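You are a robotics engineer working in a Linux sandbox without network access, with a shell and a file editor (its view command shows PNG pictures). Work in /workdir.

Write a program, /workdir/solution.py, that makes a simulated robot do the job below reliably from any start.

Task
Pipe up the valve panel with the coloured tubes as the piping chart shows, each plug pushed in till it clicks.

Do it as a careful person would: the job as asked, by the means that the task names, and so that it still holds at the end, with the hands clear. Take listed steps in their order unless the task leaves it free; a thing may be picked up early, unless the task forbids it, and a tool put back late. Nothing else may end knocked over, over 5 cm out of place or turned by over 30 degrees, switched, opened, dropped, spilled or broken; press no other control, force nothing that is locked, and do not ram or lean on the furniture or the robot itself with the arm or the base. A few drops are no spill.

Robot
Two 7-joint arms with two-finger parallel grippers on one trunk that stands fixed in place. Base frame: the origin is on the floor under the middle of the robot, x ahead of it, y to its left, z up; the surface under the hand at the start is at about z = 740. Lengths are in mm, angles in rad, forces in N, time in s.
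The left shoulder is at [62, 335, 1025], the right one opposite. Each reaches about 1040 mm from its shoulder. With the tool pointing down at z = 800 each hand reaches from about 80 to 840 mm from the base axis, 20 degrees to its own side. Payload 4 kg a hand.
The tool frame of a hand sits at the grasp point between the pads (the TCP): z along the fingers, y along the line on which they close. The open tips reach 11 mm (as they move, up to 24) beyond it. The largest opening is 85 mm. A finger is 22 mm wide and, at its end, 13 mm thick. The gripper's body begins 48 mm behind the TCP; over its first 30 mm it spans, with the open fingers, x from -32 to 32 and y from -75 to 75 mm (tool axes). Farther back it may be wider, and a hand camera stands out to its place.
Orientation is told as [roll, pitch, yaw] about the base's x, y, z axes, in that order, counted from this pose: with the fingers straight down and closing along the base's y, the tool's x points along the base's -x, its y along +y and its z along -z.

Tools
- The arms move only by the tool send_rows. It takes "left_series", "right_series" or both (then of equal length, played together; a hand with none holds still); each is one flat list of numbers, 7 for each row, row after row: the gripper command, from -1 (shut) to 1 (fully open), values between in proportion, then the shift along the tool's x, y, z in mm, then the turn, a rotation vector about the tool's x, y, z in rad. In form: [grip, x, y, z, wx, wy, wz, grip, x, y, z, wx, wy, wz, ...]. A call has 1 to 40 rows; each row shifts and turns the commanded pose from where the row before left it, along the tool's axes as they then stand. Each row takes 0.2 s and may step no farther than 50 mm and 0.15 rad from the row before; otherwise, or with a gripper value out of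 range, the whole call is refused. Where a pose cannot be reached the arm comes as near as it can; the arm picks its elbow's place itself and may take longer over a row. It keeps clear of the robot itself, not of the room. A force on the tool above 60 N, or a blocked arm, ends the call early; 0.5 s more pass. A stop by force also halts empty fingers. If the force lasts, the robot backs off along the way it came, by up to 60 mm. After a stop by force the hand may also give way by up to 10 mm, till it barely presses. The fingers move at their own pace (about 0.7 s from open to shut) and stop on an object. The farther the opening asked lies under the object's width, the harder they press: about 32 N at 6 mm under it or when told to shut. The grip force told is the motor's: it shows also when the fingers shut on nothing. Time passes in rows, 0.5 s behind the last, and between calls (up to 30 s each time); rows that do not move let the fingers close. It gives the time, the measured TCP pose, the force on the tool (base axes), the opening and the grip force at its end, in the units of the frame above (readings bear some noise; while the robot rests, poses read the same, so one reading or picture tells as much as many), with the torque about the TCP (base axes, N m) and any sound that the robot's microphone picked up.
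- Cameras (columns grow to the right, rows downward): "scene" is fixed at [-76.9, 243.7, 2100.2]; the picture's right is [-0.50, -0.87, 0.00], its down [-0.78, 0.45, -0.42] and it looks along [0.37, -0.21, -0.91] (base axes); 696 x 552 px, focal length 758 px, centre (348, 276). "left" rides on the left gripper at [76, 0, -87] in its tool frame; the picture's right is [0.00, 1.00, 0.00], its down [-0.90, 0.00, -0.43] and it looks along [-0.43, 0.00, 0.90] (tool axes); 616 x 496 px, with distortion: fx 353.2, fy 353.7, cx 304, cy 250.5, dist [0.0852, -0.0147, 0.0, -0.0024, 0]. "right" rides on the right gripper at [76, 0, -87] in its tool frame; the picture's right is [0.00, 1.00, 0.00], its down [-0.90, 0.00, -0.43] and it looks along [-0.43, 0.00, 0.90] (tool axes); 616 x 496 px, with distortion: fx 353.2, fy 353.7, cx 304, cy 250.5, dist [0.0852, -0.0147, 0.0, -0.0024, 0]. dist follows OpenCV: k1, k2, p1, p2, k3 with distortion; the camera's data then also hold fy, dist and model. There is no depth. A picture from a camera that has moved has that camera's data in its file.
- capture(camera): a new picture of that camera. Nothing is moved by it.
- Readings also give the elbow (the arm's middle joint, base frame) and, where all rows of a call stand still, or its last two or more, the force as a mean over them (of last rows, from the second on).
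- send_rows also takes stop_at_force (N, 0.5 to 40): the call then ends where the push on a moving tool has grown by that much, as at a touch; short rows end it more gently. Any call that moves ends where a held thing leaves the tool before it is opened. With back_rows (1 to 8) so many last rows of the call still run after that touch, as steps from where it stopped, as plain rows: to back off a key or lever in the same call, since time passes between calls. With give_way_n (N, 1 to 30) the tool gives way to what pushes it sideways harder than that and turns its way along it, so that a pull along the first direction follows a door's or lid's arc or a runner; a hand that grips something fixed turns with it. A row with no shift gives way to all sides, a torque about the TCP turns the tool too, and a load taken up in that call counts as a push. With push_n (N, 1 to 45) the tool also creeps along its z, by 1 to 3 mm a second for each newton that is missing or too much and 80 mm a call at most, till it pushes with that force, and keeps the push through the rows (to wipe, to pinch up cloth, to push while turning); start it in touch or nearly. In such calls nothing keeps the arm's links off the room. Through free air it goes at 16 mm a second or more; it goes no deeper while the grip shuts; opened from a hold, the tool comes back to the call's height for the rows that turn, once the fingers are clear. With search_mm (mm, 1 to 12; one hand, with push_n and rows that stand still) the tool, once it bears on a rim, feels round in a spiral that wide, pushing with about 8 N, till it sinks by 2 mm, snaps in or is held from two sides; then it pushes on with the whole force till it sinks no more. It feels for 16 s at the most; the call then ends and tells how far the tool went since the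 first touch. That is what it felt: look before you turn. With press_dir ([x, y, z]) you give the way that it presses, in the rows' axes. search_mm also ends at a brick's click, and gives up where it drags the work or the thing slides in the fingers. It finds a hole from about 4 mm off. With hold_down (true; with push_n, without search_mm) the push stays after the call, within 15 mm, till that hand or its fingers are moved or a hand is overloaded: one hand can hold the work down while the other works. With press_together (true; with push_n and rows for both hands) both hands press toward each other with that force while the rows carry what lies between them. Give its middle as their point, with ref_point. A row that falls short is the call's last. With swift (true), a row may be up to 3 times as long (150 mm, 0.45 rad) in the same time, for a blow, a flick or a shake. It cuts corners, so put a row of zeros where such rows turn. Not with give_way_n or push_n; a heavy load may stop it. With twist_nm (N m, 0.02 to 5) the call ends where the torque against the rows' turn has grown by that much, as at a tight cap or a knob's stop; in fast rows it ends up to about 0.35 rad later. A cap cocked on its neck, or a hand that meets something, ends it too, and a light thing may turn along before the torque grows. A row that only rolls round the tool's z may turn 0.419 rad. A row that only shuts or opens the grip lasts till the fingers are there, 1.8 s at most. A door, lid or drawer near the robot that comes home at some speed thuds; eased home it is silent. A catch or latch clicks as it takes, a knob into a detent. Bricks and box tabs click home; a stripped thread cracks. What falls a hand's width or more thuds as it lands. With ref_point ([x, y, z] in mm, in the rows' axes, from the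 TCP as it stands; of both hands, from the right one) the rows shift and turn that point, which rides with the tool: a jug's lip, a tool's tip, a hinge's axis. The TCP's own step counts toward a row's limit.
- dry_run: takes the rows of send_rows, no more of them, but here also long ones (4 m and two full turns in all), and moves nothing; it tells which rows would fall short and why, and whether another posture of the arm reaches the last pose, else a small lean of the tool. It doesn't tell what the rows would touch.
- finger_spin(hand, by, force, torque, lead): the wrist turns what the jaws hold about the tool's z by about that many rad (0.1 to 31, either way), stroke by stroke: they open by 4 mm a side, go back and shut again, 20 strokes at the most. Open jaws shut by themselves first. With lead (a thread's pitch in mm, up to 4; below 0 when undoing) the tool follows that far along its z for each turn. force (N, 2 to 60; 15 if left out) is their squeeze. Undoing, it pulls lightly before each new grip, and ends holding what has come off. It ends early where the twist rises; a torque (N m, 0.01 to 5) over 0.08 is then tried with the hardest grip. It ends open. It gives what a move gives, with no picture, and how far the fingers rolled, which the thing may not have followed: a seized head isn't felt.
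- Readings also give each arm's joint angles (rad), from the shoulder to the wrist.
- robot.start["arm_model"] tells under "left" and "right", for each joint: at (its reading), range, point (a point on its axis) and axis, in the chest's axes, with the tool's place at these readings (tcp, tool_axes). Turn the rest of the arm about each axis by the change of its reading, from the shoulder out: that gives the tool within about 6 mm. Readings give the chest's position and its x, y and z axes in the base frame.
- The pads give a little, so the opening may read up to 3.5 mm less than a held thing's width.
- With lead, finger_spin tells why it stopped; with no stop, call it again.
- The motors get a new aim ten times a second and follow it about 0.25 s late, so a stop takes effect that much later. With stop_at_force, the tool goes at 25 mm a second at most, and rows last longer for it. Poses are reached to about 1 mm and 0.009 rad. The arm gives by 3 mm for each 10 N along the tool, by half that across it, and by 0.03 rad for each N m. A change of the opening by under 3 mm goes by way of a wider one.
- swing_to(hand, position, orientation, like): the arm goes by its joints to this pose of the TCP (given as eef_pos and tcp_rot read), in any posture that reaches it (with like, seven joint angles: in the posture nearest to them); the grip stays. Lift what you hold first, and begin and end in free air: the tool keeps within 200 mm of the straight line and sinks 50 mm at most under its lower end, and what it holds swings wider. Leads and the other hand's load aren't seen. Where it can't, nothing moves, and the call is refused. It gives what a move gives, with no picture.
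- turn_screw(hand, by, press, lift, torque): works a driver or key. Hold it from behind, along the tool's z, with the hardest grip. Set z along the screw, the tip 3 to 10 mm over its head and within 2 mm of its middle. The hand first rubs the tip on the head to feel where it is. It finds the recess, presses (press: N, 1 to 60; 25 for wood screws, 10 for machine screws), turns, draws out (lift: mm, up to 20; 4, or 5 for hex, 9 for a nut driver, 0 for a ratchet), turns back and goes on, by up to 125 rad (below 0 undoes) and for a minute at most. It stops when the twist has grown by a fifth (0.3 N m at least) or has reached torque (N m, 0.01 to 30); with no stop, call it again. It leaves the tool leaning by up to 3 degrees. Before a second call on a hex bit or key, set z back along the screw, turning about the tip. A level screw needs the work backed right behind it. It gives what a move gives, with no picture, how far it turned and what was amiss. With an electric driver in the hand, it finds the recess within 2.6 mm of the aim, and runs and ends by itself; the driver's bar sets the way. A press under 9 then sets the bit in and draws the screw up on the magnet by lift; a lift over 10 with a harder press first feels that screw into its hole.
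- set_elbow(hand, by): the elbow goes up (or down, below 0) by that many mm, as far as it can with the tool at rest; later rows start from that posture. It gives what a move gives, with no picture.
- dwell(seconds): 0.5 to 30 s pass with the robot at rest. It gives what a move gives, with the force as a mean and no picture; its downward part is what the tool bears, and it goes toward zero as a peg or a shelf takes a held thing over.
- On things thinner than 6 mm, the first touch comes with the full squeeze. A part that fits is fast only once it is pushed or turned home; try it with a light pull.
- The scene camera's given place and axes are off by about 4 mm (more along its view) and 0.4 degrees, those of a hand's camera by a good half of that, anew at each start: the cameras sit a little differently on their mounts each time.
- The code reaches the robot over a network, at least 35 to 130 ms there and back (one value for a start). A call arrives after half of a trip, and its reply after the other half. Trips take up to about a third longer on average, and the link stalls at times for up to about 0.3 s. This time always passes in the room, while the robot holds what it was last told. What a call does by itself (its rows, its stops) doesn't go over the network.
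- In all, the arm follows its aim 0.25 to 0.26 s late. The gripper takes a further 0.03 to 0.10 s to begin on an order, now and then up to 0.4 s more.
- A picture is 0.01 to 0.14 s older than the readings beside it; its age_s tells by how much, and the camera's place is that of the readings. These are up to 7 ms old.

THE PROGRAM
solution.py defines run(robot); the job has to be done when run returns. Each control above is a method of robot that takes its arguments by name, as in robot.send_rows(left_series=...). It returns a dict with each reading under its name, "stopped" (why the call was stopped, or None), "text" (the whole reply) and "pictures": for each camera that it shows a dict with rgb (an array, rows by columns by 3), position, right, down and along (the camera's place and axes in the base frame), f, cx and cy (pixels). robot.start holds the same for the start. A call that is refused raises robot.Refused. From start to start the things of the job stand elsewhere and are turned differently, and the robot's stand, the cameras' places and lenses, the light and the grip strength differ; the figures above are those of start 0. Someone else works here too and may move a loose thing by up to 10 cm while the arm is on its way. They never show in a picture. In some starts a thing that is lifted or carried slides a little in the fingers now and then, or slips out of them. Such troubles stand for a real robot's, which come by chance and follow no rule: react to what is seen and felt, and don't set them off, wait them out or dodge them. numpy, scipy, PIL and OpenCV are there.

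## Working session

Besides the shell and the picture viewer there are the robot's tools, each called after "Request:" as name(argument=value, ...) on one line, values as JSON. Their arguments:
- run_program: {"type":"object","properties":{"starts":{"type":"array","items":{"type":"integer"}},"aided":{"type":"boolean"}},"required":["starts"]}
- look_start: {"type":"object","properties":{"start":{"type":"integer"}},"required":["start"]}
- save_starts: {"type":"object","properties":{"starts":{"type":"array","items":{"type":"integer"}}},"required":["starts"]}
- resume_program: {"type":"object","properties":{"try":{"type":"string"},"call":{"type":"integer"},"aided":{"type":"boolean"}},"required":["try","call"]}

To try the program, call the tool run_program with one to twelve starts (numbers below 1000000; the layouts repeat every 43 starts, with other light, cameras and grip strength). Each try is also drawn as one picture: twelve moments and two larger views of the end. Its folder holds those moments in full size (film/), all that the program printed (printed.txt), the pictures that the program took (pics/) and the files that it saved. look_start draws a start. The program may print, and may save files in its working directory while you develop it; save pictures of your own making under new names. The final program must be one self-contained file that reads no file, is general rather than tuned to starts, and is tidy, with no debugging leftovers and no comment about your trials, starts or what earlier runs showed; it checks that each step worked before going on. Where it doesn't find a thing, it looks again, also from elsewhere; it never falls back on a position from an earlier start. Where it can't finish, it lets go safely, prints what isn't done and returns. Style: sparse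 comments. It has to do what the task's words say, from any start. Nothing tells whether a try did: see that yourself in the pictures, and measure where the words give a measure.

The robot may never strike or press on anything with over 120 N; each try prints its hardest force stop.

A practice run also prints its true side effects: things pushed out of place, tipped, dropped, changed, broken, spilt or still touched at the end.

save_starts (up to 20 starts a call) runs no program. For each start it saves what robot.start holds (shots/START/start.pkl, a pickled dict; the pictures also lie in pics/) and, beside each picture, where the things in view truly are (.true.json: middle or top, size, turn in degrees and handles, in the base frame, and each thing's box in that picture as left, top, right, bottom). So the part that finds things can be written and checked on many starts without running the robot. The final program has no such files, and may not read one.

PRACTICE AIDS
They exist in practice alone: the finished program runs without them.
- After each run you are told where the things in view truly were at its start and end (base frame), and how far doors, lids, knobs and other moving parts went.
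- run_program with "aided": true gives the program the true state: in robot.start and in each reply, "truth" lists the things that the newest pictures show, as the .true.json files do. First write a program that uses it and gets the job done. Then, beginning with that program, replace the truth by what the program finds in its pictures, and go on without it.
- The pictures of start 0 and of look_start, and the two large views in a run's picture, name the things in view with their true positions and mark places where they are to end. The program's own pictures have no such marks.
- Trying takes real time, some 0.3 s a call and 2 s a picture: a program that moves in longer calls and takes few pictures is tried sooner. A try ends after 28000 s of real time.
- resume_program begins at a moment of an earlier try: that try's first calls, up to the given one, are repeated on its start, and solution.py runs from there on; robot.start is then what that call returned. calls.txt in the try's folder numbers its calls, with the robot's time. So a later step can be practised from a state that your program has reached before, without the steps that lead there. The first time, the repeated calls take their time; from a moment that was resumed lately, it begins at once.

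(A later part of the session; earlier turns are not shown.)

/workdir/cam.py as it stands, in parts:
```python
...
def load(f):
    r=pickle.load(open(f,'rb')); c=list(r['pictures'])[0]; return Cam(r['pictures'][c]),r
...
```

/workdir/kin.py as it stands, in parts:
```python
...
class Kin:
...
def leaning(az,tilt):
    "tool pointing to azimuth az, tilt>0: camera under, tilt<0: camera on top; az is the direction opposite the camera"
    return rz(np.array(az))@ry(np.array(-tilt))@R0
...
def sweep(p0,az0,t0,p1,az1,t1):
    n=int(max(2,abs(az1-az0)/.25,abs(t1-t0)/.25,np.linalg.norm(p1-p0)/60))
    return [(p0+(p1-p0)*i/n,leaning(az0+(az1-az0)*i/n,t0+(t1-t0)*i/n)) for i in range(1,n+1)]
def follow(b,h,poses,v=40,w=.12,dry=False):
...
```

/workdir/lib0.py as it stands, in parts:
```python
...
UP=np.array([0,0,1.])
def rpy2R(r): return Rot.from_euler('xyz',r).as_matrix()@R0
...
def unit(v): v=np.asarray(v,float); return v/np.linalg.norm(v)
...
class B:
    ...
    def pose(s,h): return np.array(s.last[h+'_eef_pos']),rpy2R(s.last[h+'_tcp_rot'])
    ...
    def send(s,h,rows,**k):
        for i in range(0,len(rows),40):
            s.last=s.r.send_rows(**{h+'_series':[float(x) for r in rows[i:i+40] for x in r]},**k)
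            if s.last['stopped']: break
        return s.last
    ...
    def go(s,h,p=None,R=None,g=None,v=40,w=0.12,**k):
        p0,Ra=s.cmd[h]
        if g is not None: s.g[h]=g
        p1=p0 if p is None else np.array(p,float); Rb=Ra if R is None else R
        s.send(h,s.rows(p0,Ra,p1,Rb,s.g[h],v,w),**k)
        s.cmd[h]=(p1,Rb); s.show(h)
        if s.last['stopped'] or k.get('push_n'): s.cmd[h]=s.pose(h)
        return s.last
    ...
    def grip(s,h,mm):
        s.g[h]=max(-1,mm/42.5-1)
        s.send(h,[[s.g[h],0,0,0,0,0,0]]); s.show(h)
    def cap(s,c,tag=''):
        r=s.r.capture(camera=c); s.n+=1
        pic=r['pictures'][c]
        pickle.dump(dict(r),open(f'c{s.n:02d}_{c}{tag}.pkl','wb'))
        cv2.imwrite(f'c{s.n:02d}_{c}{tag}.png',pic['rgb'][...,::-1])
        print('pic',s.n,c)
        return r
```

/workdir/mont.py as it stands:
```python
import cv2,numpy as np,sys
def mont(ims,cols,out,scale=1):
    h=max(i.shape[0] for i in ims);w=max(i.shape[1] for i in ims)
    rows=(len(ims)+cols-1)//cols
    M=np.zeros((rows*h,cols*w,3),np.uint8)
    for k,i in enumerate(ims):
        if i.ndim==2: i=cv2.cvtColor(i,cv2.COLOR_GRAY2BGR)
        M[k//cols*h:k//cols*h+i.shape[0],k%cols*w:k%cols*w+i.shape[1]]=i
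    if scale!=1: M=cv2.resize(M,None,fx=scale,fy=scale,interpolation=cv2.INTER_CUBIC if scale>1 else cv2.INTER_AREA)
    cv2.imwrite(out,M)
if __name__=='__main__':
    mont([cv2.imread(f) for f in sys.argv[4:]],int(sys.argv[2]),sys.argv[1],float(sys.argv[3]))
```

View /workdir/v/a.png

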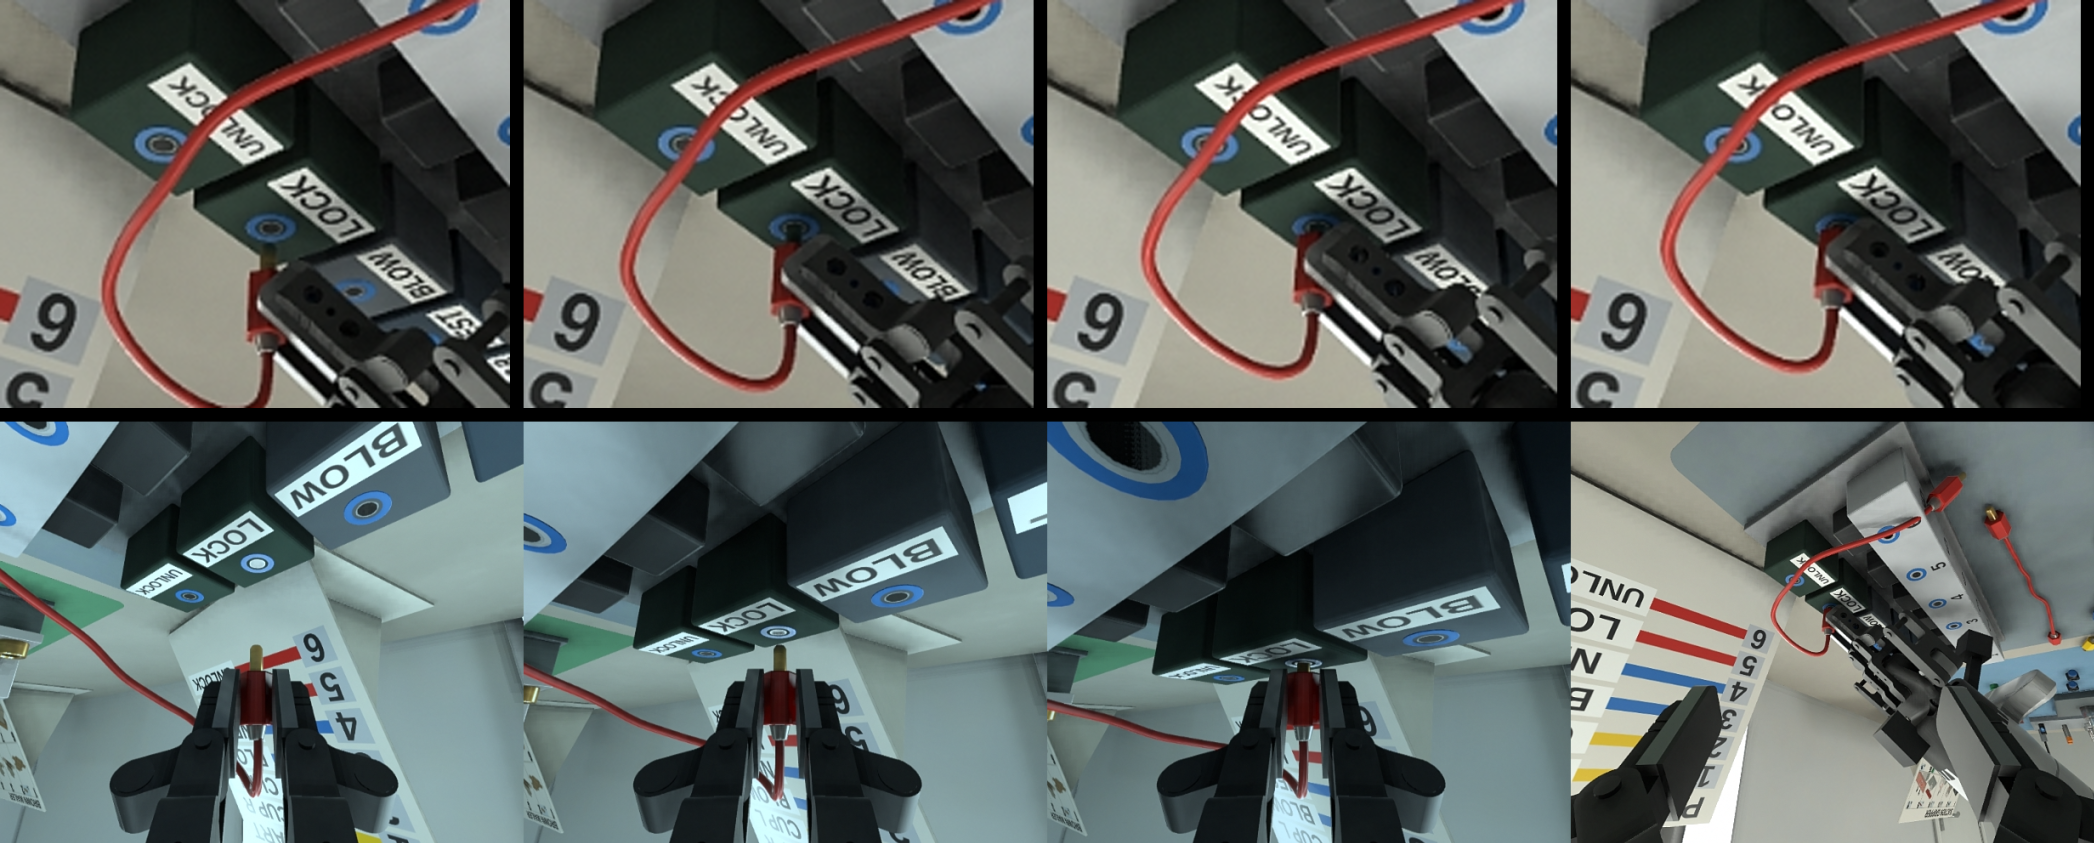

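```bash
cd /workdir; cat lib0.py kin.py > solution.py; cat >> solution.py <<'E'
def ex(b): return [l for l in b.last['text'].split('\n') if not l.startswith(('left','right','chest','clock','stopped'))]
def run(robot):
    b=B(robot,20); h='left'
    b.cmd[h]=(np.array([631.6,-28.6,802.4]),leaning(np.radians(-40),np.radians(45)))
    for k in range(8):
        b.go(h,b.cmd[h][0]-UP*2.5)
        b.send(h,[[-1,0,0,0,0,0,0]]*3); print(b.last[h+'_mean force'],ex(b))
        if k%2: r=b.cap('right'); print([t for t in r['truth'] if t['name']=='red plug' and t['centre'][2]>780])
    b.cap('left')
E
tail -5 runs/007_start0/calls.txt
```

```text
40 68.4 s send_rows
41 69.2 s send_rows
42 70.4 s send_rows
43 70.5 s capture
44 70.7 s capture
```

Request:
resume_program(try="007_start0", call=42, aided=true)

```text
start 0: the program ran to its end; ended at 87 s after 21 calls; force stops 0; side effects: air panel is still touched; tube red b is still touched; picture: runs/008_start0/film.png
truly, at the start (base frame, mm): yellow tube middle [308.0, -5.0, 743.0]; yellow plug middle [305.0, 138.0, 746.0], turned -107.0 degrees; yellow plug middle [310.0, -149.0, 746.0], turned -120.0 degrees; yellow tube middle [376.0, 175.0, 743.0]; yellow plug middle [415.0, 313.0, 746.0], turned -68.0 degrees; yellow plug middle [337.0, 36.0, 746.0], turned -116.0 degrees; blue tube middle [370.0, 40.0, 743.0]; blue plug middle [365.0, 184.0, 747.0], turned -87.0 degrees; blue plug middle [373.0, -103.0, 746.0], turned -10.0 degrees; blue tube middle [411.0, 74.0, 743.0]; blue plug middle [407.0, 217.0, 746.0], turned -130.0 degrees; blue plug middle [415.0, -70.0, 746.0], turned -67.0 degrees; red tube middle [456.0, -26.0, 743.0]; red plug middle [442.0, 117.0, 746.0], turned 20.0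 degrees; red plug middle [471.0, -168.0, 746.0], turned -178.0 degrees; red tube middle [467.0, 122.0, 743.0]
truly, at the end (base frame, mm): yellow tube middle [308.0, -5.0, 743.0]; yellow plug middle [305.0, 138.0, 746.0], turned -107.0 degrees; yellow plug middle [310.0, -149.0, 746.0], turned -120.0 degrees; yellow tube middle [376.0, 175.0, 743.0]; yellow plug middle [415.0, 313.0, 746.0], turned -68.0 degrees; yellow plug middle [337.0, 36.0, 746.0], turned -116.0 degrees; blue tube middle [370.0, 40.0, 743.0]; blue plug middle [365.0, 184.0, 747.0], turned -87.0 degrees; blue plug middle [373.0, -103.0, 746.0], turned -10.0 degrees; blue tube middle [411.0, 74.0, 743.0]; blue plug middle [407.0, 217.0, 746.0], turned -130.0 degrees; blue plug middle [415.0, -70.0, 746.0], turned -67.0 degrees; red tube middle [616.0, -97.0, 810.0]; red plug middle [511.0, -82.0, 762.0], turned 30.0 degrees; red plug middle [648.0, -42.0, 797.0], turned 139.0 degrees; red tube middle [468.0, 122.0, 743.0]
t=71.0 l [632.6, -29.4, 811.9] err [ 1.  -0.8 12. ] [-0.016 -0.011 -0.003] F [-3.8, 5.8, 14.3] T [-0.09, -0.14, 0.01] open 14.7 31.7 q [0.57, 0.84, 0.12, 1.83, 0.6, -0.39, 2.66]  []
[-4.05, 5.03, 14.36] []
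t=73.1 l [632.2, -29.2, 811.8] err [ 0.6 -0.6 14.4] [-0.017 -0.018 -0.001] F [-3.7, 4.7, 16.5] T [-0.08, -0.15, 0.06] open 14.7 31.7 q [0.57, 0.84, 0.13, 1.83, 0.59, -0.4, 2.66]  []
[-4.05, 5.11, 16.7] []
pic 21 right
[{'name': 'red plug', 'centre': [647.0, -41.0, 797.0], 'size': [13.0, 15.0, 41.0], 'yaw': 140.0, 'tilt': 7, 'foot_top_z': [776.0, 818.0]}]
t=75.2 l [634.0, -29.9, 811.4] err [ 2.4 -1.3 16.5] [-0.021 -0.021 -0.001] F [-5.3, 6.8, 20.1] T [-0.17, -0.22, 0.05] open 14.7 31.5 q [0.58, 0.84, 0.13, 1.83, 0.58, -0.41, 2.67]  []
[-5.17, 5.94, 19.86] []
t=77.2 l [634.4, -31.8, 809.9] err [ 2.8 -3.2 17.5] [-0.024 -0.024  0.   ] F [-5.0, 5.2, 21.4] T [-0.14, -0.26, 0.01] open 14.7 31.9 q [0.58, 0.85, 0.14, 1.84, 0.58, -0.42, 2.67]  []
[-4.63, 5.54, 21.79] []
pic 22 right
[{'name': 'red plug', 'centre': [648.0, -42.0, 797.0], 'size': [13.0, 15.0, 41.0], 'yaw': 140.0, 'tilt': 10, 'foot_top_z': [775.0, 818.0]}]
t=79.4 l [633.5, -30.7, 809.0] err [ 1.9 -2.1 19.1] [-0.024 -0.026 -0.002] F [-5.3, 7.1, 23.7] T [-0.14, -0.26, 0.02] open 14.7 31.6 q [0.57, 0.85, 0.12, 1.83, 0.56, -0.42, 2.7]  []
[-5.73, 6.34, 23.29] []
t=81.4 l [633.5, -30.7, 808.9] err [ 1.9 -2.1 21.5] [-0.024 -0.026 -0.002] F [-7.8, 7.7, 26.5] T [-0.09, -0.25, 0.06] open 14.7 31.9 q [0.57, 0.85, 0.12, 1.83, 0.56, -0.42, 2.7]  []
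[-7.41, 7.58, 27.17] []
pic 23 right
[{'name': 'red plug', 'centre': [648.0, -42.0, 797.0], 'size': [13.0, 15.0, 41.0], 'yaw': 139.0, 'tilt': 10, 'foot_top_z': [775.0, 818.0]}]
t=83.5 l [633.4, -30.6, 808.9] err [ 1.8 -2.  24. ] [-0.027 -0.029  0.002] F [-9.4, 8.9, 30.8] T [-0.12, -0.2, 0.02] open 14.7 31.2 q [0.58, 0.85, 0.15, 1.84, 0.57, -0.43, 2.67]  []
[-9.22, 8.89, 31.38] []
t=85.5 l [633.4, -30.6, 808.8] err [ 1.8 -2.  26.4] [-0.029 -0.029  0.001] F [-11.3, 8.5, 33.5] T [-0.05, -0.2, -0.01] open 14.7 31.6 q [0.59, 0.86, 0.15, 1.84, 0.57, -0.44, 2.67]  []
[-11.08, 8.77, 33.7] []
pic 24 right
[{'name': 'red plug', 'centre': [648.0, -42.0, 797.0], 'size': [13.0, 15.0, 41.0], 'yaw': 139.0, 'tilt': 9, 'foot_top_z': [775.0, 818.0]}]
pic 25 left
```

```bash
cd /workdir/runs/008_start0; python3 - <<'E'
import sys; sys.path.insert(0,'/workdir')
import cv2
from mont import mont
z=lambda f:cv2.resize(cv2.imread(f)[190:290,270:370][::-1,::-1],None,fx=5,fy=5,interpolation=cv2.INTER_CUBIC)
R=[z(f'../007_start0/c{n:02d}_right.png') for n in(4,6,8,10)]+[z(f'c{n}_right.png') for n in(21,22,24)]+[cv2.resize(cv2.imread('c25_left.png')[250:400,230:380][::-1,::-1],(500,500),interpolation=cv2.INTER_CUBIC)]
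mont([cv2.LUT(r,((__import__('numpy').arange(256)/255)**.6*255).astype('uint8')) for r in R],4,'../../v/a.png',.9)
E
cd /workdir; python3 - <<'E'
import pickle,glob
for f in sorted(glob.glob('runs/007_start0/c*right.pkl')):
    r=pickle.load(open(f,'rb')); print([t for t in r['truth'] if (t['name']=='red plug' and t['centre'][2]>780) or 'panel' in t['name']])
E
```

```text
[{'name': 'red plug', 'centre': [647.0, -41.0, 848.0], 'size': [13.0, 15.0, 41.0], 'yaw': 140.0, 'tilt': 1, 'foot_top_z': [827.0, 868.0]}]
[{'name': 'red plug', 'centre': [647.0, -40.0, 812.0], 'size': [13.0, 15.0, 41.0], 'yaw': 140.0, 'tilt': 1, 'foot_top_z': [792.0, 833.0]}]
[{'name': 'red plug', 'centre': [646.0, -40.0, 803.0], 'size': [13.0, 15.0, 41.0], 'yaw': 141.0, 'tilt': 2, 'foot_top_z': [782.0, 824.0]}]
[{'name': 'red plug', 'centre': [646.0, -40.0, 799.0], 'size': [13.0, 15.0, 41.0], 'yaw': 141.0, 'tilt': 3, 'foot_top_z': [778.0, 819.0]}]
[{'name': 'red plug', 'centre': [647.0, -41.0, 797.0], 'size': [13.0, 15.0, 41.0], 'yaw': 141.0, 'tilt': 4, 'foot_top_z': [776.0, 818.0]}]
```

View /workdir/v/a.png

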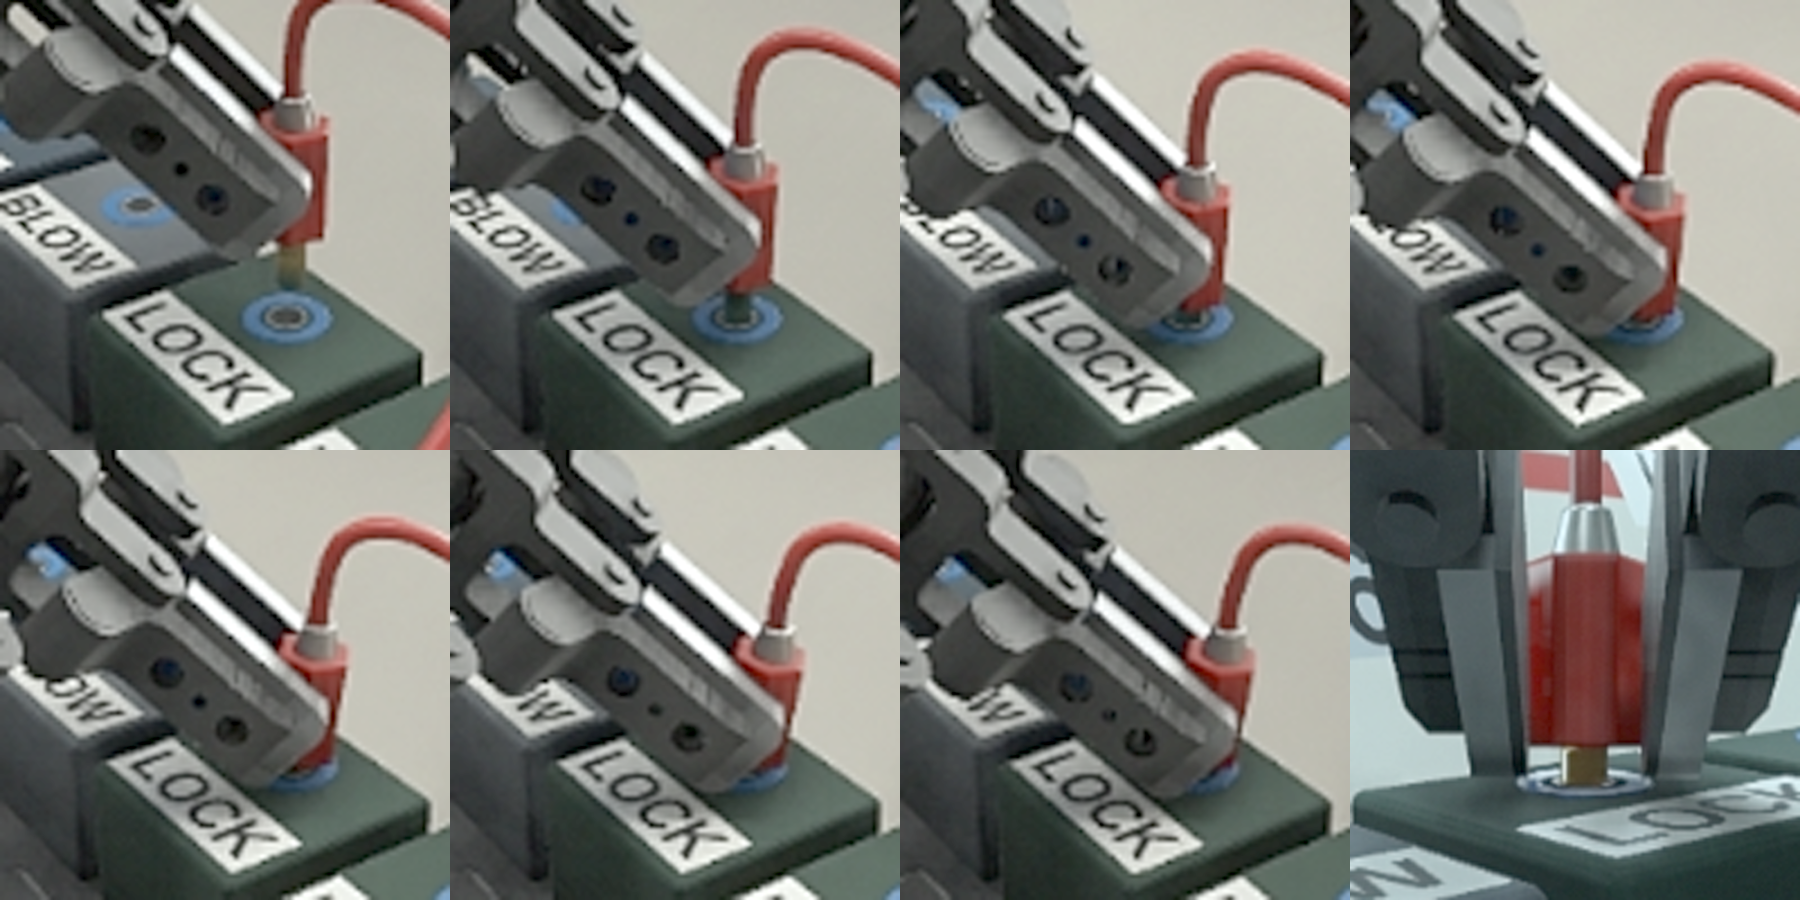

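```bash
cd /workdir; sed -n 17,24p runs/007_start0/calls.txt; cat lib0.py kin.py > solution.py; cat >> solution.py <<'E'
def ex(b): return [l for l in b.last['text'].split('\n') if not l.startswith(('left','right','chest','clock','stopped'))]
def tr(b,c='right'):
    r=b.cap(c); print([(t['centre'],t['tilt']) for t in r['truth'] if t['name']=='red plug' and t['centre'][2]>780])
def run(robot):
    b=B(robot,20); h='left'
    b.cmd[h]=(np.array([631.6,-28.6,827.4]),leaning(np.radians(-40),np.radians(45)))
    b.go(h,b.cmd[h][0]-UP*9)
    F=np.zeros(3)
    for k in range(16):
        p0,R=b.cmd[h]; d=np.array([F[0]*.5,F[1]*.5,-2.])
        b.send(h,[[-1,*(R.T@d),0,0,0]]+[[-1,0,0,0,0,0,0]]*4); b.cmd[h]=(p0+d,R)
        F=np.array(b.last[h+'_mean force']); print(F,b.last[h+'_eef_pos'],b.cmd[h][0].round(1),ex(b))
        if k%3==0: tr(b)
    b.cap('left')
E
```

```text
17 49.5 s capture
18 49.6 s capture
19 50.6 s send_rows
20 51.8 s send_rows
21 52.6 s send_rows
22 53.8 s send_rows
23 54.6 s send_rows
24 55.8 s send_rows
```

Request:
resume_program(try="007_start0", call=16, aided=true)

```text
start 0: the program ran to its end; ended at 77 s after 24 calls; force stops 0; side effects: air panel is still touched; tube red b is still touched; picture: runs/009_start0/film.png
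truly, at the start (base frame, mm): yellow tube middle [308.0, -5.0, 743.0]; yellow plug middle [305.0, 138.0, 746.0], turned -107.0 degrees; yellow plug middle [310.0, -149.0, 746.0], turned -120.0 degrees; yellow tube middle [376.0, 175.0, 743.0]; yellow plug middle [415.0, 313.0, 746.0], turned -68.0 degrees; yellow plug middle [337.0, 36.0, 746.0], turned -116.0 degrees; blue tube middle [370.0, 40.0, 743.0]; blue plug middle [365.0, 184.0, 747.0], turned -87.0 degrees; blue plug middle [373.0, -103.0, 746.0], turned -10.0 degrees; blue tube middle [411.0, 74.0, 743.0]; blue plug middle [407.0, 217.0, 746.0], turned -130.0 degrees; blue plug middle [415.0, -70.0, 746.0], turned -67.0 degrees; red tube middle [456.0, -26.0, 743.0]; red plug middle [442.0, 117.0, 746.0], turned 20.0 degrees; red plug middle [471.0, -168.0, 746.0], turned -178.0 degrees; red tube middle [467.0, 122.0, 743.0]
truly, at the end (base frame, mm): yellow tube middle [308.0, -5.0, 743.0]; yellow plug middle [305.0, 138.0, 746.0], turned -107.0 degrees; yellow plug middle [310.0, -149.0, 746.0], turned -120.0 degrees; yellow tube middle [376.0, 175.0, 743.0]; yellow plug middle [415.0, 313.0, 746.0], turned -68.0 degrees; yellow plug middle [337.0, 36.0, 746.0], turned -116.0 degrees; blue tube middle [370.0, 40.0, 743.0]; blue plug middle [365.0, 184.0, 747.0], turned -87.0 degrees; blue plug middle [373.0, -103.0, 746.0], turned -10.0 degrees; blue tube middle [411.0, 74.0, 743.0]; blue plug middle [407.0, 217.0, 746.0], turned -130.0 degrees; blue plug middle [415.0, -70.0, 746.0], turned -67.0 degrees; red tube middle [613.0, -94.0, 813.0]; red plug middle [512.0, -82.0, 761.0], turned 23.0 degrees; red plug middle [646.0, -40.0, 794.0], turned 140.0 degrees; red tube middle [468.0, 122.0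, 743.0]
t=50.2 l [632.2, -29.7, 819.3] err [ 0.6 -1.1  0.9] [-0.002  0.003 -0.001] F [-1.7, 0.9, 0.6] T [0.01, 0.06, -0.02] open 14.7 31.4 q [0.54, 0.82, 0.08, 1.82, 0.63, -0.33, 2.65]  []
[-0.98  0.23  2.21] [631.7, -28.6, 817.6] [631.6 -28.6 816.4] []
pic 21 right
[([646.0, -40.0, 802.0], 2)]
[-1.22  0.33  4.07] [631.6, -27.6, 816.4] [631.1 -28.5 814.4] []
[0.86 0.05 3.26] [631.3, -28.1, 815.2] [630.5 -28.3 812.4] []
[-1.44  1.45  5.14] [630.3, -27.9, 813.8] [630.9 -28.3 810.4] []
pic 22 right
[([646.0, -40.0, 799.0], 2)]
[-1.26  0.43  6.77] [630.2, -27.8, 813.4] [630.2 -27.6 808.4] []
[-0.43  0.31  7.89] [631.0, -28.1, 813.2] [629.6 -27.4 806.4] []
[-1.03  0.83  9.19] [630.9, -28.1, 812.8] [629.4 -27.2 804.4] []
pic 23 right
[([646.0, -40.0, 797.0], 1)]
[-2.26  1.29 11.86] [631.9, -28.3, 811.8] [628.8 -26.8 802.4] []
[ 1.46 -0.68 10.51] [630.2, -27.5, 808.7] [627.7 -26.1 800.4] []
[-0.96  0.84 13.28] [630.2, -27.5, 808.7] [628.4 -26.5 798.4] []
pic 24 right
[([646.0, -40.0, 794.0], 1)]
[-2.16  1.95 16.46] [630.2, -27.5, 808.6] [628.  -26.1 796.4] []
[-0.5  -0.09 17.54] [630.1, -27.4, 808.6] [626.9 -25.1 794.4] []
[-1.33  1.19 20.18] [630.0, -27.4, 808.5] [626.6 -25.1 792.4] []
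pic 25 right
[([646.0, -40.0, 794.0], 1)]
[-0.52  0.78 21.97] [630.0, -27.3, 808.5] [626.  -24.5 790.4] []
[-1.73  2.07 24.89] [629.9, -27.3, 808.5] [625.7 -24.1 788.4] []
[-1.24  0.59 25.79] [629.9, -27.2, 808.4] [624.8 -23.1 786.4] []
pic 26 right
[([646.0, -40.0, 794.0], 0)]
pic 27 left
```

Request:
resume_program(try="007_start0", call=16, aided=true)

```text
start 0: the program ran to its end; ended at 72 s after 15 calls; force stops 0; side effects: tube red b is still touched; picture: runs/010_start0/film.png
truly, at the start (base frame, mm): yellow tube middle [308.0, -5.0, 743.0]; yellow plug middle [305.0, 138.0, 746.0], turned -107.0 degrees; yellow plug middle [310.0, -149.0, 746.0], turned -120.0 degrees; yellow tube middle [376.0, 175.0, 743.0]; yellow plug middle [415.0, 313.0, 746.0], turned -68.0 degrees; yellow plug middle [337.0, 36.0, 746.0], turned -116.0 degrees; blue tube middle [370.0, 40.0, 743.0]; blue plug middle [365.0, 184.0, 747.0], turned -87.0 degrees; blue plug middle [373.0, -103.0, 746.0], turned -10.0 degrees; blue tube middle [411.0, 74.0, 743.0]; blue plug middle [407.0, 217.0, 746.0], turned -130.0 degrees; blue plug middle [415.0, -70.0, 746.0], turned -67.0 degrees; red tube middle [456.0, -26.0, 743.0]; red plug middle [442.0, 117.0, 746.0], turned 20.0 degrees; red plug middle [471.0, -168.0, 746.0], turned -178.0 degrees; red tube middle [467.0, 122.0, 743.0]
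truly, at the end (base frame, mm): yellow tube middle [308.0, -5.0, 743.0]; yellow plug middle [305.0, 138.0, 746.0], turned -107.0 degrees; yellow plug middle [310.0, -149.0, 746.0], turned -120.0 degrees; yellow tube middle [376.0, 175.0, 743.0]; yellow plug middle [415.0, 313.0, 746.0], turned -68.0 degrees; yellow plug middle [337.0, 36.0, 746.0], turned -116.0 degrees; blue tube middle [370.0, 40.0, 743.0]; blue plug middle [365.0, 184.0, 747.0], turned -87.0 degrees; blue plug middle [373.0, -103.0, 746.0], turned -10.0 degrees; blue tube middle [411.0, 74.0, 743.0]; blue plug middle [407.0, 217.0, 746.0], turned -130.0 degrees; blue plug middle [415.0, -70.0, 746.0], turned -67.0 degrees; red tube middle [613.0, -91.0, 824.0]; red plug middle [511.0, -84.0, 761.0], turned 37.0 degrees; red plug middle [647.0, -39.0, 818.0], turned 139.0 degrees; red tube middle [468.0, 122.0, 743.0]
t=50.2 l [634.0, -32.4, 824.3] err [ 0.9 -1.8 -0.1] [-0.004  0.002 -0.002] F [-0.1, 0.1, -0.1] T [-0.03, 0.03, -0.02] open 14.7 31.8 q [0.54, 0.81, 0.07, 1.81, 0.64, -0.31, 2.64]  []
clock: 58.9
left_eef_pos: [631.2, -26.4, 810.4]
left_tcp_rot: [-0.021, -0.839, -0.704]
left_wrist_force: [0.7, -1.0, 0.0]
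left_mean force: [-0.79, -0.11, 7.39]
left_wrist_torque: [0.04, -0.02, -0.04]
left_opening: 14.7
left_grip_force: 31.8
left_joint angles: [0.557, 0.852, 0.136, 1.859, 0.604, -0.478, 2.676]
left_elbow: [331.5, 167.1, 1301.1]
right_eef_pos: [559.3, -167.6, 931.8]
right_tcp_rot: [-0.001, -0.642, 0.973]
right_wrist_force: [-0.8, -0.6, -0.2]
right_mean force: [0.16, -0.02, 0.09]
right_wrist_torque: [0.02, -0.03, 0.01]
right_opening: 85.4
right_grip_force: 0.0
right_joint angles: [0.002, 0.435, -0.024, 1.939, -0.997, 0.606, -1.391]
right_elbow: [235.3, -334.7, 1405.4]
left joints allow a turn about the tool's z of: [2.443, -6.283]
the left tool went since the first touch: [-2.7, 4.5, -11.6]
chest position: [-0.1, 0.7, 1024.8]
chest axes: [[1.0, 0.0, 0.0], [0.0, 1.0, 0.0], [0.0, 0.0, 1.0]]
stopped in row 5 (left hand): it sank and bears again, or is held from two sides; the commanded pose is now the measured one
t=58.9 l [631.2, -26.4, 810.4] err [ -1.9   4.2 -14. ] [-0.046 -0.032 -0.021] F [0.7, -1.0, 0.0] T [0.04, -0.02, -0.04] open 14.7 31.8 q [0.56, 0.85, 0.14, 1.86, 0.6, -0.48, 2.68] stopped in row 5 (left hand): it sank and bears again, or is held from two sides; the commanded pose is now the measured one ['the left tool went since the first touch: [-2.7, 4.5, -11.6]']
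pic 21 right
[([646.0, -39.0, 795.0], 2)]
[ 1.45 -1.03 -5.05] [631.3, -26.5, 810.5] [631.2 -26.4 813.4] []
[-0.42  0.52 -0.27] [632.3, -27.3, 818.6] [631.2 -26.4 816.4] []
pic 22 right
[([648.0, -41.0, 805.0], 2)]
[-0.19 -0.32  0.03] [630.2, -26.2, 818.8] [631.2 -26.4 819.4] []
[-0.06  0.21 -0.25] [631.1, -25.2, 820.8] [631.2 -26.4 822.4] []
[ 0.2  -0.2  -0.08] [632.5, -26.3, 823.6] [631.2 -26.4 825.4] []
pic 23 right
[([646.0, -40.0, 810.0], 2)]
[ 0.03  0.2  -0.04] [633.0, -25.8, 827.2] [631.2 -26.4 828.4] []
[-0.25 -0.08  0.09] [632.2, -26.4, 830.0] [631.2 -26.4 831.4] []
[-0.27  0.06 -0.36] [632.6, -25.6, 832.8] [631.2 -26.4 834.4] []
pic 24 right
[([647.0, -39.0, 818.0], 2)]
pic 25 left
```

```bash
cd /workdir/runs; python3 - <<'E'
import sys; sys.path.insert(0,'/workdir')
import cv2,numpy as np
from mont import mont
z=lambda f:cv2.resize(cv2.imread(f)[190:290,270:370][::-1,::-1],None,fx=5,fy=5,interpolation=cv2.INTER_CUBIC)
R=[z('009_start0/c23_right.png'),z('009_start0/c24_right.png'),z('010_start0/c21_right.png')]+[cv2.resize(cv2.imread(f)[250:400,230:380][::-1,::-1],(500,500),interpolation=cv2.INTER_CUBIC) for f in['009_start0/c27_left.png']]
mont([cv2.LUT(r,((np.arange(256)/255)**.6*255).astype('uint8')) for r in R],4,'../v/a.png',1)
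E
cat 009_start0/calls.txt | tail -25
```

```text
16 49.4 s send_rows
17 50.2 s send_rows
18 51.8 s send_rows
19 51.9 s capture
20 53.6 s send_rows
21 55.2 s send_rows
22 56.8 s send_rows
23 56.9 s capture
24 58.6 s send_rows
25 60.2 s send_rows
26 61.8 s send_rows
27 61.9 s capture
28 63.5 s send_rows
29 65.1 s send_rows
30 66.7 s send_rows
31 66.8 s capture
32 68.5 s send_rows
33 70.1 s send_rows
34 71.7 s send_rows
35 71.8 s capture
36 73.4 s send_rows
37 75.0 s send_rows
38 76.6 s send_rows
39 76.7 s capture
40 76.8 s capture
```

View /workdir/v/a.png

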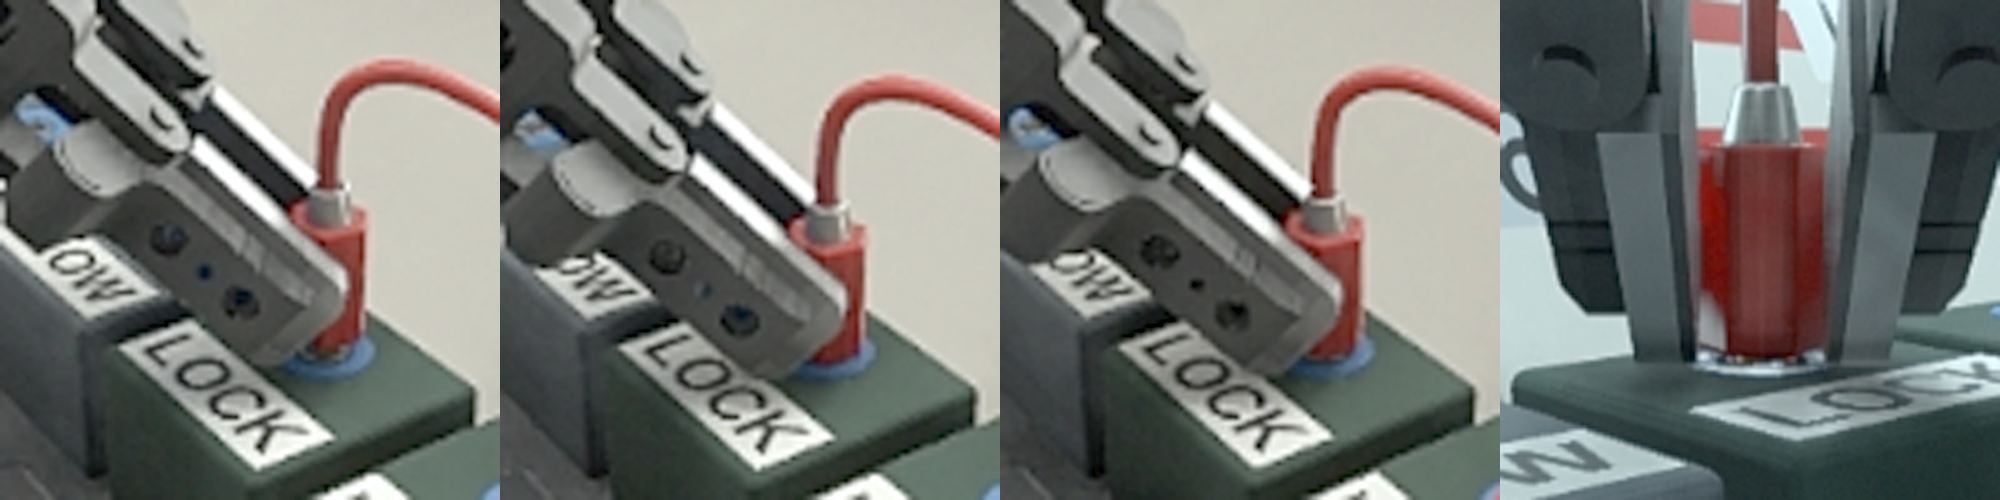

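```bash
cd /workdir; cat lib0.py kin.py > solution.py; cat >> solution.py <<'E'
def ex(b): return [l for l in b.last['text'].split('\n') if not l.startswith(('left_','right_','chest','clock','left joints','right joints'))]
def tr(b,c='right'):
    r=b.cap(c); print([(t['centre'],t['tilt'],t['foot_top_z']) for t in r['truth'] if t['name']=='red plug' and t['centre'][2]>780])
def step(b,h,d):
    p0,R=b.cmd[h]; d=np.array(d,float)
    b.send(h,[[b.g[h],*(R.T@d),0,0,0]]+[[b.g[h],0,0,0,0,0,0]]*4); b.cmd[h]=(p0+d,R)
    F=np.array(b.last[h+'_mean force']); print(F,b.last[h+'_eef_pos'],b.cmd[h][0].round(1),b.last[h+'_opening'],ex(b)); return F
def run(robot):
    b=B(robot,20); h='left'
    b.cmd[h]=(np.array([628.8,-26.8,802.4]),leaning(np.radians(-40),np.radians(45)))
    F=step(b,h,[-1.1,.65,-2]); tr(b)
    F=step(b,h,[0,0,-2]); 
    F=step(b,h,[1.5,-1,10]); tr(b)
    b.grip(h,24); print(ex(b)); tr(b)
    R=b.cmd[h][1]; u=np.array([np.cos(np.radians(-40)),np.sin(np.radians(-40)),0])
    step(b,h,u*6+UP*5); b.grip(h,0); tr(b); b.cap('left')
    F=np.zeros(3)
    for k in range(8):
        F=step(b,h,[F[0]*.5,F[1]*.5,-3])
    tr(b); b.cap('left')
    F=step(b,h,[2,-2,22])
    for k in range(10):
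        F=step(b,h,[F[0]*.5,F[1]*.5,2])
    tr(b)
E
```

```text
(no output)
```

Request:
resume_program(try="009_start0", call=28, aided=true)

```text
start 0: the program ran to its end; ended at 106 s after 33 calls; force stops 0; side effects: tube red b is still touched; picture: runs/011_start0/film.png
truly, at the start (base frame, mm): yellow tube middle [308.0, -5.0, 743.0]; yellow plug middle [305.0, 138.0, 746.0], turned -107.0 degrees; yellow plug middle [310.0, -149.0, 746.0], turned -120.0 degrees; yellow tube middle [376.0, 175.0, 743.0]; yellow plug middle [415.0, 313.0, 746.0], turned -68.0 degrees; yellow plug middle [337.0, 36.0, 746.0], turned -116.0 degrees; blue tube middle [370.0, 40.0, 743.0]; blue plug middle [365.0, 184.0, 747.0], turned -87.0 degrees; blue plug middle [373.0, -103.0, 746.0], turned -10.0 degrees; blue tube middle [411.0, 74.0, 743.0]; blue plug middle [407.0, 217.0, 746.0], turned -130.0 degrees; blue plug middle [415.0, -70.0, 746.0], turned -67.0 degrees; red tube middle [456.0, -26.0, 743.0]; red plug middle [442.0, 117.0, 746.0], turned 20.0 degrees; red plug middle [471.0, -168.0, 746.0], turned -178.0 degrees; red tube middle [467.0, 122.0, 743.0]
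truly, at the end (base frame, mm): yellow tube middle [308.0, -5.0, 743.0]; yellow plug middle [305.0, 138.0, 746.0], turned -107.0 degrees; yellow plug middle [310.0, -149.0, 746.0], turned -120.0 degrees; yellow tube middle [376.0, 175.0, 743.0]; yellow plug middle [415.0, 313.0, 746.0], turned -68.0 degrees; yellow plug middle [337.0, 36.0, 746.0], turned -116.0 degrees; blue tube middle [370.0, 40.0, 743.0]; blue plug middle [365.0, 184.0, 747.0], turned -87.0 degrees; blue plug middle [373.0, -103.0, 746.0], turned -10.0 degrees; blue tube middle [411.0, 74.0, 743.0]; blue plug middle [407.0, 217.0, 746.0], turned -130.0 degrees; blue plug middle [415.0, -70.0, 746.0], turned -67.0 degrees; red tube middle [613.0, -93.0, 821.0]; red plug middle [511.0, -84.0, 761.0], turned 41.0 degrees; red plug middle [645.0, -40.0, 813.0], turned 138.0 degrees; red tube middle [468.0, 122.0, 743.0]
[ 1.3  -0.61 10.18] [630.3, -27.1, 809.0] [627.7 -26.2 800.4] 14.7 []
pic 21 right
[([646.0, -40.0, 794.0], 1, [774.0, 815.0])]
[ 0.63  0.02 12.5 ] [630.2, -27.1, 809.0] [627.7 -26.2 798.4] 14.7 []
[ 3.14 -1.78  0.78] [630.5, -27.3, 809.2] [629.2 -27.2 808.4] 14.7 []
pic 22 right
[([646.0, -40.0, 794.0], 1, [774.0, 815.0])]
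t=69.5 l [629.5, -25.7, 810.1] err [0.3 1.5 1.7] [-0.004  0.003 -0.001] F [-0.1, -1.4, 2.1] T [-0.01, -0.04, -0.02] open 23.6 0.0 q [0.56, 0.83, 0.11, 1.83, 0.61, -0.37, 2.65]  []
[]
pic 23 right
[([646.0, -40.0, 794.0], 1, [774.0, 815.0])]
[-0.11 -0.03 -0.02] [634.3, -31.1, 813.6] [633.8 -31.  813.4] 23.6 []
t=72.2 l [634.2, -31.2, 813.6] err [ 0.4 -0.2  0.2] [-0.002  0.005 -0.   ] F [0.4, -0.5, -0.4] T [-0.03, 0.01, 0.01] open 15.1 31.4 q [0.55, 0.83, 0.09, 1.81, 0.63, -0.34, 2.64]  []
pic 24 right
[([646.0, -40.0, 794.0], 1, [774.0, 815.0])]
pic 25 left
[-1.56  1.51  4.38] [634.1, -31.1, 813.6] [633.8 -31.  810.4] 15.1 []
[-1.66  1.62  7.36] [634.1, -31.0, 813.4] [633.  -30.3 807.4] 15.1 []
[-1.48  1.16  8.84] [634.8, -31.0, 813.5] [632.2 -29.4 804.4] 14.6 ['heard: snap']
[-0.72  0.02  9.41] [633.7, -31.4, 811.4] [631.4 -28.9 801.4] 14.6 []
[-2.08  2.19 13.71] [633.6, -31.4, 811.3] [631.1 -28.9 798.4] 14.6 []
[-2.79  2.37 18.03] [633.6, -31.2, 811.1] [630.  -27.8 795.4] 14.6 []
[-1.18  0.75 19.38] [633.5, -31.1, 811.0] [628.7 -26.6 792.4] 14.6 []
[-0.77  0.93 22.91] [633.7, -30.6, 811.5] [628.1 -26.2 789.4] 14.6 []
pic 26 right
[([646.0, -40.0, 792.0], 0, [772.0, 813.0])]
pic 27 left
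[ 7.41 -4.6   0.02] [634.1, -29.0, 811.2] [630.1 -28.2 811.4] 14.6 []
[ 1.36 -0.85 -0.7 ] [634.5, -29.3, 811.5] [633.8 -30.5 813.4] 14.6 []
[-1.94  1.24 -3.97] [634.6, -30.7, 815.5] [634.4 -30.9 815.4] 14.6 []
[-0.67  0.02  0.73] [636.2, -32.0, 824.2] [633.5 -30.3 817.4] 14.6 ['heard: pop']
[ 0.64 -1.39  0.83] [633.4, -30.1, 821.9] [633.1 -30.3 819.4] 14.6 []
[ 0.98 -1.   -0.15] [634.0, -30.3, 823.1] [633.5 -31.  821.4] 14.6 []
[0.04 0.05 0.1 ] [634.4, -29.2, 824.8] [634.  -31.5 823.4] 14.6 []
[-0.09  0.51 -0.29] [633.1, -31.8, 825.2] [634.  -31.5 825.4] 14.6 []
[ 0.09 -0.05  0.18] [633.9, -30.4, 827.6] [633.9 -31.2 827.4] 14.6 []
[-0.18 -0.13 -0.14] [634.4, -29.9, 830.4] [634.  -31.2 829.4] 14.6 []
[ 0.01 -0.22 -0.15] [633.8, -31.6, 832.1] [633.9 -31.3 831.4] 14.6 []
pic 28 right
[([645.0, -40.0, 813.0], 1, [792.0, 833.0])]
```

```bash
cd /workdir; python3 - <<'E'
s=open('lib0.py').read()
s=s.replace("pickle.dump(dict(r),open(","pickle.dump(dict(r,state={k:v for k,v in s.last.items() if k not in('pictures','truth')},cmd=s.cmd),open(")
open('lib0.py','w').write(s)
E
cat lib0.py kin.py > solution.py; cat >> solution.py <<'E'
def held(b,h,r):
    p,R=b.pose(h)
    P=[t for t in r['truth'] if 'plug' in t['name']]
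    t=min(P,key=lambda t:np.linalg.norm(t['centre']-p))
    print('HELD',b.n,t['name'],np.round(R.T@(t['centre']-p),1),t['tilt'],t['centre'],b.last[h+'_opening'],b.last[h+'_grip_force'])
def run(robot):
    b=B(robot); m=robot.start['arm_model']; K={h:Kin(m[h],np.array([0,0,1025.])) for h in m}
    h='left'
    b.go('right',[380,-380,1100],rpy2R([0,0,-.6]))
    b.go(h,[450,0,1100],rpy2R([0,0,0])); b.cap(h,'_s')
    b.go(h,[570,0,1000]); b.cap(h,'_s')
    b.go(h,[560,-60,1000],leaning(-.1,.6)); b.cap(h,'_s')
    b.go(h,[400,-100,1000],leaning(-.1,0)); b.cap(h,'_s')
    b.go(h,[400,120,1000],leaning(-.1,0)); r=b.cap(h,'_s')
    b.grip(h,24)
    th=np.radians(45); t0=th-np.pi/2
    az=-.1; used=[]
    for rep in range(3):
        tubes=[t for t in r['truth'] if 'tube' in t['name'] and t['name'] not in used]
        plugs=[t for t in r['truth'] if 'plug' in t['name']]
        cand=[]
        for t in tubes:
            C=np.array(t['corners']); e0=C[C[:,1].argmax()]; e1=C[C[:,1].argmin()]; a=unit(e1-e0)
            if np.linalg.norm(e1-e0)<240: continue
            cand.append((abs(e1[0]-400),t['name'],e1+a*(18.5+1.5),a))
        if not cand: break
        _,name,c,a=min(cand,key=lambda x:x[0]); used.append(name); a[2]=0; c[2]=746.5
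        print('PICK',name,c,a)
        azp=np.arctan2(-a[1],-a[0])-2*np.pi
        R=leaning(azp,t0); corner=c-a*8; corner[2]=740; p=corner-R@np.array([-11,0,24.])
        follow(b,h,sweep(b.cmd[h][0],az,0,p+UP*170,azp,t0*.5)+sweep(p+UP*170,azp,t0*.5,p+UP*50,azp,t0)); b.cap(h,'_a')
        b.go(h,p+UP*8,R)
        b.go(h,p-UP*4,v=3,stop_at_force=2)
        b.go(h,b.cmd[h][0]+UP*.5)
        b.grip(h,0); p=b.pose(h)[0]; held(b,h,b.cap(h,'_g'))
        b.go(h,p+UP*60,v=15); held(b,h,b.cap(h,'_g'))
        top=np.array([p[0],p[1]+150,980.]); az1=np.radians(-45)-2*np.pi
        follow(b,h,sweep(p+UP*60,azp,t0,top,az1,th)); held(b,h,b.cap(h,'_g'))
        b.go(h,top+[60,0,-70]); held(b,h,b.cap(h,'_g'))
        b.go(h,top+[0,0,0]); held(b,h,b.cap(h,'_g'))
        follow(b,h,sweep(top,az1,th,p+UP*60,azp,t0)); b.go(h,p+UP*2,v=15); held(b,h,b.cap(h,'_g'))
        b.grip(h,24); b.go(h,p+UP*150)
        az=-2*np.pi+1.5
        follow(b,h,sweep(p+UP*150,azp,t0,np.array([400,0,1050.]),az,0)); r=b.cap(h,'_e')
E
```

```text
(no output)
```

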